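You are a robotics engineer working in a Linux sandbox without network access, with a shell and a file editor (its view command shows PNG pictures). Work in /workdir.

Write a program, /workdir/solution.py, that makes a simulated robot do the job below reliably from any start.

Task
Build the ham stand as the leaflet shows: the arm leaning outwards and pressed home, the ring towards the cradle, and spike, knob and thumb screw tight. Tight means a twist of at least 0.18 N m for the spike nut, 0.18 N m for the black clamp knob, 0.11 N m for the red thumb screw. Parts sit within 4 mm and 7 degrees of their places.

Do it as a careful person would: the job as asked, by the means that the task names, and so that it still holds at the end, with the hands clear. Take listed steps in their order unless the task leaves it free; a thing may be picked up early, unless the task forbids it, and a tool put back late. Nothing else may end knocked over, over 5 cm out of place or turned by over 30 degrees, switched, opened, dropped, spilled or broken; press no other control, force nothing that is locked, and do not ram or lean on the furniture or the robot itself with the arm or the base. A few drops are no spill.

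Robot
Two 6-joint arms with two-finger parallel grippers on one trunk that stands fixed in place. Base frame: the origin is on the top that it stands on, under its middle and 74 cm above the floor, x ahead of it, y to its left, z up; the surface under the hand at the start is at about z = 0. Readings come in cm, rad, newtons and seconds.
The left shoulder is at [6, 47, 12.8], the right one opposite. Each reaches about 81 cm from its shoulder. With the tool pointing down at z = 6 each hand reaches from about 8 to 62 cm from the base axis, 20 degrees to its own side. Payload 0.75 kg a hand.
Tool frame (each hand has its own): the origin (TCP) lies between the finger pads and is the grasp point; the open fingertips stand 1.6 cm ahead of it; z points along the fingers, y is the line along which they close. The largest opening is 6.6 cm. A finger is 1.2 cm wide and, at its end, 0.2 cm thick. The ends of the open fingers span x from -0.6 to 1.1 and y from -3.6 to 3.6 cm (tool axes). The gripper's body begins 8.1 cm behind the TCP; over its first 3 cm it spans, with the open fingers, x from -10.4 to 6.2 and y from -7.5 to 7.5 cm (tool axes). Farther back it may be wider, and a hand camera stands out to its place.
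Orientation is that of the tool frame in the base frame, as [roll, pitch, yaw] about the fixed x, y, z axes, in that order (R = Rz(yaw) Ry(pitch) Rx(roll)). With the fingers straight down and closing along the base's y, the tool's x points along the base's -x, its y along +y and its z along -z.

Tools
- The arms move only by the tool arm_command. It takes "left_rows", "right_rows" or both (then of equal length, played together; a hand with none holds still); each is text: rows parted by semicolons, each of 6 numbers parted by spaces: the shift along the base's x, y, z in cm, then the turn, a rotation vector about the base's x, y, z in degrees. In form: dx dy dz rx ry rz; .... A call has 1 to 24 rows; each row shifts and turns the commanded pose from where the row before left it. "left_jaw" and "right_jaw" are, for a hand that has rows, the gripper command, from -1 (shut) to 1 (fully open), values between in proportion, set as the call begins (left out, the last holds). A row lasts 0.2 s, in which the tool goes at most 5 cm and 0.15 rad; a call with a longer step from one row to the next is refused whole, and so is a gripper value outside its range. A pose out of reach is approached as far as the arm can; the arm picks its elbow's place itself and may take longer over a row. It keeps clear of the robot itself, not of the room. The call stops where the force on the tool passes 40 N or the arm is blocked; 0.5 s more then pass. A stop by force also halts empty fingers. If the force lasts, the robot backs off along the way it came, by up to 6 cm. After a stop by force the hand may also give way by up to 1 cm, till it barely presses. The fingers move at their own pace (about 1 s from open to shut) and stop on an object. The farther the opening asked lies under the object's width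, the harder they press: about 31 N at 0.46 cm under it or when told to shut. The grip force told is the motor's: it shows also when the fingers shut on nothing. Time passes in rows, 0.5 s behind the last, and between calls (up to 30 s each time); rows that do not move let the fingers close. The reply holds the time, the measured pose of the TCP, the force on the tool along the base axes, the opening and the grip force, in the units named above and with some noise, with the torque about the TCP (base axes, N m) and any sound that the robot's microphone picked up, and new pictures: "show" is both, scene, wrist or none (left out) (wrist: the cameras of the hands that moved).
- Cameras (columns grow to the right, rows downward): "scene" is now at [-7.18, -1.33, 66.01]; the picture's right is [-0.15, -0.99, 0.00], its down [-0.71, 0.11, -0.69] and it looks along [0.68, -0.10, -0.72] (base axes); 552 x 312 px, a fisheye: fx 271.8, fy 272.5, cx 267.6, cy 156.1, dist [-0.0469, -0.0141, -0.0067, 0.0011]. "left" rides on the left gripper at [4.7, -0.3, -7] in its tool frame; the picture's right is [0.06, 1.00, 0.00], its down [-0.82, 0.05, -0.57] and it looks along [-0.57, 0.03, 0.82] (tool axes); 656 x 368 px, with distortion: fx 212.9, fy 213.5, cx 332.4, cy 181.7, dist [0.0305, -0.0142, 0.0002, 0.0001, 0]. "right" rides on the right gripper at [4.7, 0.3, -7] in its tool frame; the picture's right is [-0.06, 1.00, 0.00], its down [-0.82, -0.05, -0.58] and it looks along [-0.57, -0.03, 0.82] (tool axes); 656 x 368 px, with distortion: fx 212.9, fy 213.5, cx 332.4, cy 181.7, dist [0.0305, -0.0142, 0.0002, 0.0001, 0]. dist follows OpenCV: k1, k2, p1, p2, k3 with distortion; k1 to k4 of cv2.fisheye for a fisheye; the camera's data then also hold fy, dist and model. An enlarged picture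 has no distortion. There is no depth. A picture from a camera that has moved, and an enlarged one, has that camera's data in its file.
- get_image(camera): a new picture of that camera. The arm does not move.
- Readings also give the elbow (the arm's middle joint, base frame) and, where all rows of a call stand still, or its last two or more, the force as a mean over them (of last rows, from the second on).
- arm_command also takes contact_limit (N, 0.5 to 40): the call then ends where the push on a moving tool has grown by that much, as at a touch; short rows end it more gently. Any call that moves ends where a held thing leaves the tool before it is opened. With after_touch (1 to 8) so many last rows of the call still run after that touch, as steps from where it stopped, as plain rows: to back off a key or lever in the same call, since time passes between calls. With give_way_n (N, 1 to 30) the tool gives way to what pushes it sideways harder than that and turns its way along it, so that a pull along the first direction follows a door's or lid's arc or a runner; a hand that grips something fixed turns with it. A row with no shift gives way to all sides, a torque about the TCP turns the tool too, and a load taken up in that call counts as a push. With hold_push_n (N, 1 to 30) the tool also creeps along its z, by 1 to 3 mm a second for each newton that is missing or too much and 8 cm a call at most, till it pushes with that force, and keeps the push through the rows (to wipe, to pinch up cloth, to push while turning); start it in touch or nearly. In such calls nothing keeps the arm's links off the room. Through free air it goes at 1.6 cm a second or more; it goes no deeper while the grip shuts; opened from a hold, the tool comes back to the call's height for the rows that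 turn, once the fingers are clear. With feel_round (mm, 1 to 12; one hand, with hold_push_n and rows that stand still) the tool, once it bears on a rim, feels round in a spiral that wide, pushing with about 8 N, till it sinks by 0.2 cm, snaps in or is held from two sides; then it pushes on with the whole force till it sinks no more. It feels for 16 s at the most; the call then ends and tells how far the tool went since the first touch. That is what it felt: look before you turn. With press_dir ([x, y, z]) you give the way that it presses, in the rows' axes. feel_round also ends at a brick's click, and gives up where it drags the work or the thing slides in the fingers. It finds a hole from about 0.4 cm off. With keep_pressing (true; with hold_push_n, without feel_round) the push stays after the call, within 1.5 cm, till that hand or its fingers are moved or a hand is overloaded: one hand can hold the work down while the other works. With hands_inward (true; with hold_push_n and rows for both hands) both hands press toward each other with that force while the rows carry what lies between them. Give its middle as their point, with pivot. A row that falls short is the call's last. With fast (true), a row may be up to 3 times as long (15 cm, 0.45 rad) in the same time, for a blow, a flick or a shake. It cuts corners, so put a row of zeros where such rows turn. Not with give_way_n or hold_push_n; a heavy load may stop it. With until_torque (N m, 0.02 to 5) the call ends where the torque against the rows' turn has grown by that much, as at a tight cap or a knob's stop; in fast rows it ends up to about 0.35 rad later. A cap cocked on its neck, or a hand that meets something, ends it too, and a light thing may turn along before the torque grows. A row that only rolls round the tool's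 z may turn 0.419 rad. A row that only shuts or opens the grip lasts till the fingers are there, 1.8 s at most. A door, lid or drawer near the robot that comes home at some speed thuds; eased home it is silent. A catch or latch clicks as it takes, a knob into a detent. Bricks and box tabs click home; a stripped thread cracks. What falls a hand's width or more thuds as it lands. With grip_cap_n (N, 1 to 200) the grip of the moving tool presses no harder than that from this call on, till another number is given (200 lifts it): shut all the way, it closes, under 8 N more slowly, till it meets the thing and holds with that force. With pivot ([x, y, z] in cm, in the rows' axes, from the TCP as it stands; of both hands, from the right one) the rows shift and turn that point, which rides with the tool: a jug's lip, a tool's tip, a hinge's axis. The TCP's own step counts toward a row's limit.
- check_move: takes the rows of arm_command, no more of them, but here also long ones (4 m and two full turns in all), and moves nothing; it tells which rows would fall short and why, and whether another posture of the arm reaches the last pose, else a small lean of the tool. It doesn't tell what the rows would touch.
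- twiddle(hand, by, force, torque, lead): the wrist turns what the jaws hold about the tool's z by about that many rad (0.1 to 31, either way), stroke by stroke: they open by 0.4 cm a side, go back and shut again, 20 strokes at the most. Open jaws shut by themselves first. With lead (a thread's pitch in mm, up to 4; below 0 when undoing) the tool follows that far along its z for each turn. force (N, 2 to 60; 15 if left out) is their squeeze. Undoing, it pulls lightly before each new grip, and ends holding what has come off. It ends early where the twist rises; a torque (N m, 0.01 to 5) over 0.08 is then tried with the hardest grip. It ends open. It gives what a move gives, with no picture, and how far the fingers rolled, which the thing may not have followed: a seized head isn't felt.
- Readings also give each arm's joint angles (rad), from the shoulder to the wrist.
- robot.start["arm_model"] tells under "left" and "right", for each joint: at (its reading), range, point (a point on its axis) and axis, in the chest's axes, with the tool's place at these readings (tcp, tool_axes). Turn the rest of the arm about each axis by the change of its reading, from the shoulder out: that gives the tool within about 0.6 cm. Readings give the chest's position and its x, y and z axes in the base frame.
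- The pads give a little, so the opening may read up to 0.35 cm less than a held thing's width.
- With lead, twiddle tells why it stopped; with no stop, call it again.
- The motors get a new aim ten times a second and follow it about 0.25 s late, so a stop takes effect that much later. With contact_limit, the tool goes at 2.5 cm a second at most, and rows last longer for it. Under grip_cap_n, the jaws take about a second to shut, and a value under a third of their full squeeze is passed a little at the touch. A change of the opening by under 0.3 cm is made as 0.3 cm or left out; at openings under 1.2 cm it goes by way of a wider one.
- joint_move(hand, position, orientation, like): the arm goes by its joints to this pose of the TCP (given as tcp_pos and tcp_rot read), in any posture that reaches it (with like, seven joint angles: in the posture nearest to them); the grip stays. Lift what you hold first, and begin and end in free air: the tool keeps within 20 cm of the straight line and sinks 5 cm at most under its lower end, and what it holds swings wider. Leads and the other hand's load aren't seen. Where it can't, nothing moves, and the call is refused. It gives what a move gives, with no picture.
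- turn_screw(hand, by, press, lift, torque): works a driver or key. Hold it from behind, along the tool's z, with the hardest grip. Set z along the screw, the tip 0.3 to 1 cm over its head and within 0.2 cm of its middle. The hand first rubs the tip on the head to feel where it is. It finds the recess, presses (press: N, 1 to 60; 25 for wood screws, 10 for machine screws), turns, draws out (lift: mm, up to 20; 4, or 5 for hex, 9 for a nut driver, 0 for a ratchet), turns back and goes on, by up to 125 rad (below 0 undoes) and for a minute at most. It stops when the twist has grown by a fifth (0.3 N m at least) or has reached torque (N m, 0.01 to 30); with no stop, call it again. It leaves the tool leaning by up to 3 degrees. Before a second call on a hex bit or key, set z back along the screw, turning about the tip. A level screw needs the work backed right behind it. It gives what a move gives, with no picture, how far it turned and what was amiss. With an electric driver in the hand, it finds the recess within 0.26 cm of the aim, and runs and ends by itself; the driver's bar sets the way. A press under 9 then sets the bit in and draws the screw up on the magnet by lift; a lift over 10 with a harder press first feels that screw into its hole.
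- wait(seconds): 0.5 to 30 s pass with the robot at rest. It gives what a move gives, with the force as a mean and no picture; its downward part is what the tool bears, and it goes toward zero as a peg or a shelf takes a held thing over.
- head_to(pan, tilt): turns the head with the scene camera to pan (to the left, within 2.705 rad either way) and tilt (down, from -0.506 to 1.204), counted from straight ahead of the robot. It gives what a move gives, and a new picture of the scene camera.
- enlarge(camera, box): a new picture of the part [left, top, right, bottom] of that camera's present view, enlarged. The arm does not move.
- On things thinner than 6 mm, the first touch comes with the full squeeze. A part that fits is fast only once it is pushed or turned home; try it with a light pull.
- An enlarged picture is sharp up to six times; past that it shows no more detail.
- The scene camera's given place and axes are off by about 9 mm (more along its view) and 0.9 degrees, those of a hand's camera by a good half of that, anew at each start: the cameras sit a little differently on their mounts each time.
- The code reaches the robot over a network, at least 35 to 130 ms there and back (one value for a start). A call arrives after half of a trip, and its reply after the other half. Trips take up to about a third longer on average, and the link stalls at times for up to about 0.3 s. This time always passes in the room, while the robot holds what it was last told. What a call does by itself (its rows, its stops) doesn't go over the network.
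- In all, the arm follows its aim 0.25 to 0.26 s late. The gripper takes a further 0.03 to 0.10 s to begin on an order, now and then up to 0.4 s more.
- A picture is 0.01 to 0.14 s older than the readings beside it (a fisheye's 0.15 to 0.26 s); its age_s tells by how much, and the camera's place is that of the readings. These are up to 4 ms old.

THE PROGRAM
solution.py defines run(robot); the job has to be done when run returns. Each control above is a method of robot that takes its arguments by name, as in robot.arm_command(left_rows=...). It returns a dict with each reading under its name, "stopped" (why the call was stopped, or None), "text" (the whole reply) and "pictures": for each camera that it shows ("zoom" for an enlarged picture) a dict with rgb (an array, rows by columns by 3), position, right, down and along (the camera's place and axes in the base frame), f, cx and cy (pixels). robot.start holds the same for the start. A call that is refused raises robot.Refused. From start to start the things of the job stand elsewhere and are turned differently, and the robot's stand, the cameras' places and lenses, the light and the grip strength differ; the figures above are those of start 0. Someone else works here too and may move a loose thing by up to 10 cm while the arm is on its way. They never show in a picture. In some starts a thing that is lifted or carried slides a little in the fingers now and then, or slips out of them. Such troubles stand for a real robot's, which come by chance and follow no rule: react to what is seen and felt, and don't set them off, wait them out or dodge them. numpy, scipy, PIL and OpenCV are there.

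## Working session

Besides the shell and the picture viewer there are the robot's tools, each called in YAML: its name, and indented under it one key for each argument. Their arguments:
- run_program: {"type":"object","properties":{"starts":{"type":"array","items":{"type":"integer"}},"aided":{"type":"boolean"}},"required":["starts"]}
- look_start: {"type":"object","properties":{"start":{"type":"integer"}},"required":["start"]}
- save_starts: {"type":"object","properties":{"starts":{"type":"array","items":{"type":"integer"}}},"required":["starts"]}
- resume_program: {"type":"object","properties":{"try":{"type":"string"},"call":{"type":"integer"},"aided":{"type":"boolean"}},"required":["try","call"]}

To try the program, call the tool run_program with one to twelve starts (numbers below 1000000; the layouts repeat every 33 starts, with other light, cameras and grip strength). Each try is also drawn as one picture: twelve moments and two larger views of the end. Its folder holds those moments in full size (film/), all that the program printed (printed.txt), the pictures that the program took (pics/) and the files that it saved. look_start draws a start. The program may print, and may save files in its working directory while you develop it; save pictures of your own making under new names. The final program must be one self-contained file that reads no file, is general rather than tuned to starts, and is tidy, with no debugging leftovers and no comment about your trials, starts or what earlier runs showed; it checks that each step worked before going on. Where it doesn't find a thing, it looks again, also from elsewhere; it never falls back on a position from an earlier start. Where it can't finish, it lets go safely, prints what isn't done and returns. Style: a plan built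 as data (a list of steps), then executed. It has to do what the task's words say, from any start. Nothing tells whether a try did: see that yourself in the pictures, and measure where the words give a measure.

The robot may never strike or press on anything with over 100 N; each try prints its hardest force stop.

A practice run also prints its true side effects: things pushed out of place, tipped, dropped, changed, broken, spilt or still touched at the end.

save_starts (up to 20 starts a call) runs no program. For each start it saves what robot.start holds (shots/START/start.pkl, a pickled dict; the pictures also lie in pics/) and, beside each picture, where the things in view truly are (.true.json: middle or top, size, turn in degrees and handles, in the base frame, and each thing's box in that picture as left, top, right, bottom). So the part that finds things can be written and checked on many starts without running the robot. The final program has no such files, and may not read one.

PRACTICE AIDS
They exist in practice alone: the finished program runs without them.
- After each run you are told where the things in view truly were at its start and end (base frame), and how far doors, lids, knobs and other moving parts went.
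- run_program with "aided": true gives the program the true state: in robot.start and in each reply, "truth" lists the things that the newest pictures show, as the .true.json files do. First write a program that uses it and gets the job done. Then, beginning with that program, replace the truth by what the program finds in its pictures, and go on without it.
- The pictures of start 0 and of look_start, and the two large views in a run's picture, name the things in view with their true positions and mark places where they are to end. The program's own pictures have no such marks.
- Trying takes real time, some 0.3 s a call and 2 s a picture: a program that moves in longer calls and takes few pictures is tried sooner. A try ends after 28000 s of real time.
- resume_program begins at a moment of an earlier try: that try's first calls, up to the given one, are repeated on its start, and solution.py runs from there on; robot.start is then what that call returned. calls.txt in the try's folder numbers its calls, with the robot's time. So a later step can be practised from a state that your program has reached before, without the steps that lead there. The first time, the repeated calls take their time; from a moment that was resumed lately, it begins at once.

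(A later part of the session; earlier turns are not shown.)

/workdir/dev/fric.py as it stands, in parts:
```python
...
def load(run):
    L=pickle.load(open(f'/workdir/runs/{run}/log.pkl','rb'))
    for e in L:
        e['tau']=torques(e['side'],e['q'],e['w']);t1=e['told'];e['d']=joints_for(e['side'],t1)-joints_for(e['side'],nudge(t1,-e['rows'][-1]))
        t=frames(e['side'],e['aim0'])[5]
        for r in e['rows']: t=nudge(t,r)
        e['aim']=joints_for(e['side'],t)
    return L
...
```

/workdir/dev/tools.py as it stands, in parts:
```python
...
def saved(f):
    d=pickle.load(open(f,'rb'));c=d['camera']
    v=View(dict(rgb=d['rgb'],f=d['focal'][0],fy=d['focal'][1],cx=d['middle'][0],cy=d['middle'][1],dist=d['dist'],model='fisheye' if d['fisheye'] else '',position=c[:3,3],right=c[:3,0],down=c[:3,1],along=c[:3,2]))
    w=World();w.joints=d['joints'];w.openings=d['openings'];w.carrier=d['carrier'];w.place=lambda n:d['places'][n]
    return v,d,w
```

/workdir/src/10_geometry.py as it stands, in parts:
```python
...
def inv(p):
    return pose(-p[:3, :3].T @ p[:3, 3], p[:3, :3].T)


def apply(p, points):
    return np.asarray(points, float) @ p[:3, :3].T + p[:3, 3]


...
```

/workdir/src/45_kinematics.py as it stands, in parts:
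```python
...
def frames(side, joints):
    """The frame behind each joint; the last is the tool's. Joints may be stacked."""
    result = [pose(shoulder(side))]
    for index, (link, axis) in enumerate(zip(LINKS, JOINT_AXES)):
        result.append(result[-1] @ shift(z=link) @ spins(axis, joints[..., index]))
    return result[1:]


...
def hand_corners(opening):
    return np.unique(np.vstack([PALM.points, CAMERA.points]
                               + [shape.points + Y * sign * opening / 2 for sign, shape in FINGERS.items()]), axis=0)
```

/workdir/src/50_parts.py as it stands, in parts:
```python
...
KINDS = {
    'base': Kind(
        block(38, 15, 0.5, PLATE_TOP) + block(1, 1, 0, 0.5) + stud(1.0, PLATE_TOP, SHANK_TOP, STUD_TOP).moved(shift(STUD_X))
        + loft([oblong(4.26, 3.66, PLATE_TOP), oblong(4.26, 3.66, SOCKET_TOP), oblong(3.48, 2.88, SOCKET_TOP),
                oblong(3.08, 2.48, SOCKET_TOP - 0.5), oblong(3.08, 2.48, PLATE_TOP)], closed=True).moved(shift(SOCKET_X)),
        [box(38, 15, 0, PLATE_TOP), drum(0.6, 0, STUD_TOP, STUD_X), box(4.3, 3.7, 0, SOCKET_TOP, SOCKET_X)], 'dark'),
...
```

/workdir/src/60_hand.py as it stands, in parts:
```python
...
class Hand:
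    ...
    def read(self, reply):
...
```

```bash
cd /workdir && cat > tmp/t.py <<'E'
exec(open('/workdir/dev/tools.py').read())
v,d,w=saved('runs/023_start8/v037_screw.pkl');L=pickle.load(open('runs/023_start8/log.pkl','rb'))
corr=inv(frames('right',d['joints']['right'])[5])@d['places']['right']
print('screw',d['places']['screw'][:3,3],d['place'][:3,3],d['places']['screw'][2,:3],d['place'][2,:3])
for e in L:
    if 230<=e['n']<=238:
        t=e['told']@corr;c=apply(t,hand_corners(e['op']));k=c[:,2].argmin();print(e['n'],t[:3,3],t[2,:3],c[k],hand_corners(e['op'])[k])
import re
from collections import defaultdict
R=defaultdict(list)
for f in sorted(glob.glob('runs/0[12]*/v*.pkl')):
    if f<'runs/018': continue
    d=pickle.load(open(f,'rb'));n=d['name']
    if n=='fingers' or d['carrier'][n] is not None: continue
    c=apply(d['prior'],KINDS[n].shape.centre);e=d['camera'][:3,3];c2=apply(d['place'],KINDS[n].shape.centre)
    R[n].append('%.1f'%(100*(np.linalg.norm(c2-e)/np.linalg.norm(c-e)-1)))
for n in R: print(n,' '.join(R[n]))
E
python tmp/t.py
```

```text
screw [ 45.514 -25.611   1.365] [ 45.528 -25.668   1.363] [-0.     0.972 -0.234] [-0.003  0.973 -0.231]
230 [ 45.046 -24.573   3.326] [ 0.517 -0.001 -0.856] [ 47.21  -22.985   1.861] [-0.18  2.6   1.6 ]
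232 [ 44.807 -23.964   1.876] [ 0.52  -0.001 -0.854] [ 46.953 -22.383   0.413] [-0.18  2.58  1.6 ]
233 [ 44.948 -24.      1.858] [ 0.528  0.004 -0.849] [ 42.225 -24.282   0.393] [-0.18  -2.655  1.6  ]
234 [ 44.958 -23.998   1.847] [ 0.523  0.003 -0.852] [ 42.235 -24.281   0.381] [-0.18  -2.655  1.6  ]
235 [ 45.038 -23.987   1.867] [ 0.523  0.003 -0.852] [ 42.367 -24.26    0.402] [-0.18 -2.6   1.6 ]
236 [ 45.063 -23.949   1.889] [ 0.525  0.013 -0.851] [ 42.358 -24.266   0.398] [-0.18  -2.655  1.6  ]
237 [ 45.063 -23.959   1.889] [ 0.525  0.013 -0.851] [ 42.358 -24.276   0.398] [-0.18  -2.655  1.6  ]
238 [ 45.253 -23.731   1.899] [ 0.525  0.018 -0.851] [ 42.934 -23.856   0.403] [-0.18  -2.245  1.6  ]
base 1.1 0.9 -0.1 -0.2 1.2 0.2 0.7 0.2 -0.2 -0.1 0.0 0.4 0.1 1.0 0.1 0.5 -1.3 -0.1 1.2 0.6 0.8 1.0 -1.0 0.1 -0.5 1.4 0.3 0.9 0.3 0.1 0.7
dish -0.2 -0.1
spacer 0.2 -0.6
cradle 0.5 -0.4
nut -1.9 -0.1 -1.1 -0.5 0.3 -2.4 -1.3 -0.1
arm -1.3 -0.4 -0.6 0.3 0.0 -0.4 -0.1 -1.8 -0.3
ring -0.5 -0.4 -0.1 0.2 0.4 -0.3
washer 1.0 -0.6
knob 1.5 -0.0
screw 1.5 -0.1
```

```bash
cd /workdir; wc -l src/*.py dev/*.py; cat src/10_geometry.py src/20_mesh.py
```

```text
    76 src/10_geometry.py
   111 src/20_mesh.py
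   157 src/30_view.py
    65 src/40_belief.py
    94 src/45_kinematics.py
   195 src/50_parts.py
   183 src/55_world.py
   136 src/60_hand.py
    98 src/65_eyes.py
   166 src/75_planner.py
   266 src/80_skills.py
    44 dev/anchor.py
    19 dev/band.py
    19 dev/cal1.py
    25 dev/cal2.py
    66 dev/dbg.py
    13 dev/e1.py
    20 dev/e2.py
    29 dev/e3.py
    32 dev/e4.py
    31 dev/e5.py
    29 dev/e6.py
    21 dev/e7.py
    16 dev/e8.py
    36 dev/e9.py
    46 dev/fingerfit.py
    29 dev/fric.py
    17 dev/lay.py
    84 dev/lib0.py
     5 dev/log.py
    10 dev/m1.py
     4 dev/m2.py
     4 dev/m3.py
    10 dev/m4.py
    11 dev/mont.py
    24 dev/plantest.py
    35 dev/refit.py
    17 dev/refit2.py
    91 dev/shapefit.py
    11 dev/tab.py
    35 dev/tools.py
    19 dev/top.py
    38 dev/x0.py
    12 dev/x1.py
    14 dev/x2.py
    43 dev/x3.py
    24 dev/x4.py
    11 dev/x5.py
  2541 total
from dataclasses import dataclass, field
from itertools import product

import cv2
import numpy as np
from scipy.spatial.transform import Rotation

# ---------------------------------------------------------------- geometry
# Lengths are in cm and angles in rad. A pose is a 4 x 4 matrix.

X, Y, Z = np.eye(3)
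DEG = np.pi / 180


def unit(v):
    return v / np.maximum(np.linalg.norm(v, axis=-1, keepdims=True), 1e-12)


def wrap(angle, period=2 * np.pi):
    return (angle + period / 2) % period - period / 2


def rot(vector):
    return cv2.Rodrigues(np.array(vector, float))[0]


def rotvec(matrix):
    return Rotation.from_matrix(matrix[:3, :3]).as_rotvec()


def pose(position=(0, 0, 0), rotation=None):
    result = np.eye(4)
    result[:3, 3] = position
    if rotation is not None:
        result[:3, :3] = rotation
    return result


def shift(x=0.0, y=0.0, z=0.0):
    return pose((x, y, z))


def turn(vector):
    return pose(rotation=rot(vector))


def inv(p):
    return pose(-p[:3, :3].T @ p[:3, 3], p[:3, :3].T)


def apply(p, points):
    return np.asarray(points, float) @ p[:3, :3].T + p[:3, 3]


def nudge(p, twist):
    """The pose shifted by twist[:3] and turned about its own origin by twist[3:]."""
    return pose(p[:3, 3] + twist[:3], rot(twist[3:]) @ p[:3, :3])


def gap(a, b):
    """The twist that takes pose b to pose a."""
    return np.r_[a[:3, 3] - b[:3, 3], rotvec(a[:3, :3] @ b[:3, :3].T)]


def heading(v):
    return np.arctan2(v[1], v[0])


def angle_between(a, b):
    return np.arccos(np.clip(unit(a) @ unit(b), -1, 1))


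def swing(a, b):
    """The shortest rotation that takes direction a to direction b."""
    return rot(unit(np.cross(a, b)) * angle_between(a, b))


# ---------------------------------------------------------------- shapes

class Shape:
    """Triangles, and the edges between them with the normals of both faces."""

    def __init__(self, triangles, edges, normals):
        self.triangles, self.edges, self.normals = triangles, edges, normals
        self.sharp = np.sum(normals[:, 0] * normals[:, 1], axis=1) < np.cos(35 * DEG)
        self.points = edges[:, 0]
        self.centre = (self.points.min(0) + self.points.max(0)) / 2
        self.radius = np.linalg.norm(self.points - self.centre, axis=1).max()

    def moved(self, p):
        return Shape(apply(p, self.triangles), apply(p, self.edges), self.normals @ p[:3, :3].T)

    def __add__(self, other):
        return Shape(np.r_[self.triangles, other.triangles], np.r_[self.edges, other.edges],
                     np.r_[self.normals, other.normals])

    def cloud(self, spacing):
        """Points all over the surface, about this far apart."""
        points = []
        for a, b, c in self.triangles:
            count = int(max(np.linalg.norm([b - a, c - a, c - b], axis=1)) / spacing * 1.5) + 1
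            u, v = np.array([(i, j) for i in range(count + 1) for j in range(count + 1 - i)]).T / count
            points.append(a + np.outer(u, b - a) + np.outer(v, c - a))
        points = np.vstack([self.points] + points)
        return points[np.unique(np.round(points / spacing), axis=0, return_index=True)[1]]

    def hides(self, eye, points, margin=0.06):
        """For each point, whether this shape lies between it and the eye."""
        rays, length = unit(points - eye), np.linalg.norm(points - eye, axis=1)
        near = np.linalg.norm(np.cross(self.centre - eye, rays), axis=1) < self.radius
        a, b, c = (self.triangles - eye).transpose(1, 0, 2)
        normal = np.cross(b - a, c - a)
        depth = np.sum(normal * a, axis=1)
        front = depth < -1e-9
        a, b, c, normal, depth = a[front], b[front], c[front], normal[front], depth[front]
        hit = rays[near] @ normal.T * (length[near, None] - margin) < depth
        for u, v in ((a, b), (b, c), (c, a)):
            hit &= rays[near] @ unit(np.cross(u, v)).T < 1e-6
        near[near] = hit.any(axis=1)
        return near


def loft(rings, closed=False):
    """A solid through rings of corners that run anticlockwise, from its bottom up its outside."""
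    rings = np.array(rings, float)
    if not closed:
        ends = rings[[0, -1]].mean(axis=1, keepdims=True) + 0 * rings[[0, -1]]
        rings = np.r_[ends[:1], rings, ends[1:]]
    a, d = (rings, np.roll(rings, -1, 0)) if closed else (rings[:-1], rings[1:])
    b, c = np.roll(a, -1, 1), np.roll(d, -1, 1)
    normal = unit(np.cross(c - a, d - b))
    edges = np.r_[np.stack([a, b], 2), np.stack([a, d], 2)].reshape(-1, 2, 3)
    normals = np.r_[np.stack([normal, np.roll(normal, 1, 0)], 2),
                    np.stack([normal, np.roll(normal, 1, 1)], 2)].reshape(-1, 2, 3)
    keep = np.linalg.norm(edges[:, 0] - edges[:, 1], axis=1) > 1e-6
    keep &= np.sum(normals[:, 0] * normals[:, 1], axis=1) < 1 - 1e-6
    triangles = np.r_[np.stack([a, b, c], 2), np.stack([a, c, d], 2)].reshape(-1, 3, 3)
    area = np.linalg.norm(np.cross(triangles[:, 1] - triangles[:, 0], triangles[:, 2] - triangles[:, 0]), axis=1)
    return Shape(triangles[area > 1e-9], edges[keep], normals[keep])


def circle(radius, z, sides=36):
    angles = np.arange(sides) * 2 * np.pi / sides
    return np.c_[radius * np.cos(angles), radius * np.sin(angles), np.full(sides, z)]


def oblong(length, width, z, x=0.0, y=0.0):
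    return [(x + i * length / 2, y + j * width / 2, z) for i, j in ((1, 1), (-1, 1), (-1, -1), (1, -1))]


def lathe(profile, sides=36, closed=False):
    return loft([circle(radius, z, sides) for radius, z in profile], closed)


def block(length, width, bottom, top, x=0.0):
    return loft([oblong(length, width, bottom, x), oblong(length, width, top, x)])



def wire(lines):
    """Bare edges, which show from every side."""
    lines = np.array(lines, float)
    return Shape(np.zeros((0, 3, 3)), lines, np.tile([[X, -X]], (len(lines), 1, 1)))


def loop(corners):
    return wire(np.stack([corners, np.roll(corners, -1, 0)], axis=1))


# A box is a pose, three half sizes and the radius of its upright edges. Boxes stand in for obstacles.

def box(length, width, bottom, top, x=0.0, frame=np.eye(4)):
    return frame @ shift(x, 0, (bottom + top) / 2), np.array([length, width, top - bottom]) / 2, 0.0


def drum(radius, bottom, top, x=0.0, frame=np.eye(4)):
    return box(2 * radius, 2 * radius, bottom, top, x, frame)[:2] + (radius,)


def distances(boxes, points):
    """From each box to each point; below zero inside."""
    places, halves, radii = (np.array(column) for column in zip(*boxes))
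    local = np.abs((points - places[:, None, :3, 3]) @ places[:, :3, :3]) - halves[:, None]
    flat = local[..., :2] + radii[:, None, None]
    side = np.linalg.norm(np.maximum(flat, 0), axis=2) + np.minimum(flat.max(axis=2), 0) - radii[:, None]
    return (np.hypot(np.maximum(side, 0), np.maximum(local[..., 2], 0))
            + np.minimum(np.maximum(side, local[..., 2]), 0))
```

```bash
cd /workdir; cat src/30_view.py src/40_belief.py
```

```text
# ---------------------------------------------------------------- pictures

class View:
    """A picture with its lens. `camera` is the camera's pose (x right, y down, z along)."""

    def __init__(self, picture, camera=None):
        self.rgb = picture['rgb']
        self.height, self.width = self.rgb.shape[:2]
        self.focal = np.array([picture['f'], picture.get('fy', picture['f'])])
        self.middle = np.array([picture['cx'], picture['cy']])
        self.fisheye = picture.get('model') == 'fisheye'
        self.dist = np.array(picture.get('dist', np.zeros(5)), float)
        axes = np.c_[picture['right'], picture['down'], picture['along']]
        self.told = pose(picture['position'], Rotation.from_matrix(axes).as_matrix())
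        self.camera = self.told if camera is None else camera
        self.smooth = cv2.GaussianBlur(self.rgb.astype(np.float32), (0, 0), 0.8)

    @property
    def eye(self):
        return self.camera[:3, 3]

    def project(self, points):
        local = apply(inv(self.camera), points)
        flat = local[..., :2] / np.maximum(local[..., 2:], 0.05)
        r2 = np.sum(flat ** 2, axis=-1, keepdims=True)
        k = self.dist
        if self.fisheye:
            r = np.sqrt(r2) + 1e-12
            t = np.arctan(r)
            flat = flat / r * t * (1 + k[0] * t ** 2 + k[1] * t ** 4 + k[2] * t ** 6 + k[3] * t ** 8)
        elif k.any():
            r2 = np.minimum(r2, 3.6)
            tangential = np.array([k[3], k[2]])
            flat = flat * (1 + k[0] * r2 + k[1] * r2 ** 2 + k[4] * r2 ** 3
                           + 2 * (flat @ tangential)[..., None]) + r2 * tangential
        return flat * self.focal + self.middle

    def inside(self, pixels, margin=0):
        return np.all((pixels >= margin) & (pixels <= np.array([self.width, self.height]) - 1 - margin), axis=-1)

    def sample(self, pixels, image=None):
        image = self.smooth if image is None else image
        return cv2.remap(image, pixels.astype(np.float32), None, cv2.INTER_LINEAR, borderMode=cv2.BORDER_REPLICATE)

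    def outline(self, shape, place, blockers=(), count=350):
        """Points along the shape's visible edges, in its own frame, and the edges' directions."""
        eye = apply(inv(place), self.eye)
        facing = np.sum(shape.normals * unit(eye - shape.edges.mean(axis=1))[:, None], axis=2)
        rim = facing[:, 0] * facing[:, 1] < 0
        edges = shape.edges[rim | shape.sharp & (facing.max(axis=1) > 0)]
        ends = np.clip(self.project(apply(place, edges)), -self.width / 2, 1.5 * self.width)
        run = np.r_[0, np.cumsum(np.linalg.norm(ends[:, 1] - ends[:, 0], axis=1) + 1e-6)]
        marks = np.arange(0.5, run[-1], max(2.0, run[-1] / count))
        index = np.searchsorted(run, marks) - 1
        share = ((marks - run[index]) / np.diff(run)[index])[:, None]
        points = edges[index, 0] * (1 - share) + edges[index, 1] * share
        along = unit(edges[index, 1] - edges[index, 0])
        world = apply(place, points)
        seen = self.inside(self.project(world), 3) & (apply(inv(self.camera), world)[:, 2] > 1)
        seen[seen] = ~shape.hides(eye, points[seen])
        for blocker in blockers:
            seen[seen] = ~blocker.hides(self.eye, world[seen])
        return points[seen], along[seen]

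    def across(self, place, points, along):
        """The pixels of edge points and the normals of the edges there."""
        pixels = self.project(apply(place, points))
        tangent = unit(self.project(apply(place, points + 0.01 * along)) - pixels)
        return pixels, tangent[:, ::-1] * [-1, 1]

    def edges_near(self, pixels, normals, reach):
        """Along each normal: the offsets of the picture's edges, and how clear each is (0 to 1)."""
        steps = np.arange(-reach - 2, reach + 3)
        line = pixels[:, None] + steps[None, :, None] * normals[:, None]
        aside = normals[:, None, ::-1] * [-1.5, 1.5]
        colour = (self.sample(line) + self.sample(line + aside) + self.sample(line - aside)) / 3
        slope = np.linalg.norm(colour[:, 2:] - colour[:, :-2], axis=2)
        before, here, after = slope[:, :-2], slope[:, 1:-1], slope[:, 2:]
        peak = (here > before) & (here >= after) & self.inside(line[:, 2:-2], 1)
        offsets = steps[2:-2] + np.where(peak, (after - before) / np.maximum(2 * (2 * here - before - after), 1e-6), 0)
        contrast = here / (colour[:, 2:-2].mean(axis=2) + 40)
        return offsets, peak * contrast ** 2 / (contrast ** 2 + 0.12 ** 2)


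def spread(position, angle, frame=None):
    """The covariance of a twist, from its deviations along and about the axes of a frame."""
    axes = np.kron(np.eye(2), np.eye(3) if frame is None else frame[:3, :3])
    deviation = np.r_[np.broadcast_to(position, 3), np.broadcast_to(angle, 3)]
    return axes @ np.diag(deviation ** 2) @ axes.T


def fit(shape, prior, covariance, views, start=None, blockers=(), reach=8.0):
    """Pulls the shape's edges onto those in the views.

    Returns the pose, its covariance and the share of the outline that lies on an edge."""
    place = prior if start is None else start
    stiffness = np.linalg.inv(covariance)
    normal_matrix, support = stiffness, 0.0
    for width in np.r_[np.geomspace(reach, 1.0, 7), 1.0, 0.8]:
        outlines = [view.outline(shape, place, blockers) for view in views]
        for _ in range(2):
            normal_matrix, pull = stiffness.copy(), stiffness @ gap(prior, place)
            backed = [np.zeros(1)]
            for view, (points, along) in zip(views, outlines):
                if len(points) < 5:
                    continue
                pixels, normals = view.across(place, points, along)
                offsets, clear = view.edges_near(pixels, normals, int(2.5 * width) + 1)
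                weight = clear * np.exp(-0.5 * (offsets / width) ** 2)
                backed.append((clear * (np.abs(offsets) < 1.5)).max(axis=1))
                weight = weight / (weight.sum(axis=1, keepdims=True) + 0.2)
                world = apply(place, points)
                slope = np.stack([np.sum((view.project(world + 0.01 * axis) - pixels) * normals, axis=1) / 0.01
                                  for axis in (X, Y, Z)], axis=1)
                jacobian = np.c_[slope, np.cross(world - place[:3, 3], slope)]
                trust = 0.25 / width ** 2
                normal_matrix += trust * (jacobian.T * weight.sum(axis=1)) @ jacobian
                pull += trust * jacobian.T @ (weight * offsets).sum(axis=1)
            place = nudge(place, np.linalg.solve(normal_matrix, pull))
            support = np.concatenate(backed).mean()
    return place, np.linalg.inv(normal_matrix), support


def seek(shape, guesses, view, radius, blockers=(), keep=3):
    """Slides each guessed pose across the picture by up to radius; returns the best matches."""
    distance = np.linalg.norm(apply(guesses[0], shape.centre) - view.eye)
    scale = min(1.0, max(28 / shape.radius, 5.0) * distance / view.focal[0])
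    small = cv2.GaussianBlur(cv2.resize(view.smooth, None, fx=scale, fy=scale, interpolation=cv2.INTER_AREA),
                             (0, 0), 0.6)
    dx, dy = (cv2.Sobel(small, cv2.CV_32F, *order) / 4 for order in ((1, 0), (0, 1)))
    slopes = np.array([np.linalg.norm(dx * np.cos(a) + dy * np.sin(a), axis=2) for a in np.arange(8) * np.pi / 8])
    contrast = np.maximum(slopes - 1.5 * np.roll(slopes, 4, 0), 0) / (small.mean(axis=2) + 40)
    maps = np.array([cv2.GaussianBlur(cv2.dilate(m, np.ones((3, 3))), (0, 0), 1.0)
                     for m in contrast ** 2 / (contrast ** 2 + 0.15 ** 2)])
    span = int(radius / distance * view.focal[0] * scale) + 1
    windows = np.lib.stride_tricks.sliding_window_view(
        np.pad(maps, ((0, 0), (span, span), (span, span)), constant_values=0.15), (2 * span + 1,) * 2, (1, 2))
    steps = np.arange(-span, span + 1)
    far = np.hypot(*np.meshgrid(steps, steps)) / span
    found = []
    for guess in guesses:
        points, along = view.outline(shape, guess, blockers, count=260)
        if len(points) < 12:
            continue
        pixels, normals = view.across(guess, points, along)
        bins = np.round(np.arctan2(normals[:, 1], normals[:, 0]) * 8 / np.pi).astype(int) % 8
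        columns, rows = np.clip(np.round((pixels + 0.5) * scale - 0.5), 0, np.array(small.shape[1::-1]) - 1).astype(int).T
        score = windows[bins, rows, columns].mean(axis=0) - 0.05 * far ** 2
        row, column = np.unravel_index(score.argmax(), score.shape)
        middle = points.mean(axis=0)
        ray = apply(inv(view.camera) @ guess, middle)
        moved = ray + np.r_[steps[[column, row]] / scale / view.focal * ray[2], 0]
        moved *= np.linalg.norm(ray) / np.linalg.norm(moved)
        found.append((score.max(), view.camera @ pose(rotation=swing(ray, moved)) @ inv(view.camera) @ guess))
    return [place for _, place in sorted(found, key=lambda item: -item[0])[:keep]]



# ---------------------------------------------------------------- belief

class Belief:
    """Roughly known poses with their joint covariance: a Kalman filter.

    A chain is a list of fixed poses and names of uncertain ones, multiplied from left to right.
    The error of an uncertain pose is a twist in its own frame."""

    def __init__(self):
        self.poses, self.slots, self.covariance = {}, {}, np.zeros((0, 0))

    def put(self, name, value, covariance, slopes=None):
        """Sets a pose. Its error has this covariance, plus slopes times all errors so far."""
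        size = len(self.covariance)
        if name not in self.slots:
            self.slots[name] = slice(size, size + 6)
            self.covariance = np.pad(self.covariance, (0, 6))
        slopes = np.zeros((6, len(self.covariance))) if slopes is None else slopes
        shared, slot = slopes @ self.covariance, self.slots[name]
        self.covariance[slot], self.covariance[:, slot] = shared, shared.T
        self.covariance[slot, slot] = covariance + shared @ slopes.T
        self.poses[name] = value

    def loosen(self, name, covariance):
        slot = self.slots[name]
        self.covariance[slot, slot] += covariance

    def fade(self, name, kept, covariance):
        """Lets a pose drift back towards zero, round which it scatters with this covariance."""
        value = nudge(np.eye(4), kept * gap(self.poses[name], np.eye(4)))
        self.put(name, value, (1 - kept ** 2) * covariance, kept * np.eye(len(self.covariance))[self.slots[name]])

    def locate(self, chain):
        frame = np.eye(4)
        for link in chain:
            frame = frame @ (self.poses[link] if isinstance(link, str) else link)
        return frame

    def slopes(self, chain, point):
        """How all errors shift and turn a point that rides on the end of the chain."""
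        result, frame = np.zeros((6, len(self.covariance))), np.eye(4)
        for link in chain:
            frame = frame @ self.locate([link])
            if isinstance(link, str):
                axes = frame[:3, :3]
                result[:, self.slots[link]] += np.block([[axes, np.cross(axes.T, point - frame[:3, 3]).T],
                                                         [0 * axes, axes]])
        return result

    def relative(self, chain, other):
        """The pose of a chain's end, with the slopes and covariance of its error against another chain."""
        place = self.locate(chain)
        slopes = self.slopes(chain, place[:3, 3]) - self.slopes(other, place[:3, 3])
        return place, slopes, slopes @ self.covariance @ slopes.T

    def absorb(self, slopes, before, change, after):
        """Takes in a measurement that moved a relative pose by change and shrank its covariance."""
        gain = self.covariance @ slopes.T @ np.linalg.inv(before)
        self.covariance -= gain @ (before - after) @ gain.T
        self.covariance = (self.covariance + self.covariance.T) / 2
        step = gain @ change
        for name, slot in self.slots.items():
            self.poses[name] = self.poses[name] @ nudge(np.eye(4), step[slot])
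```

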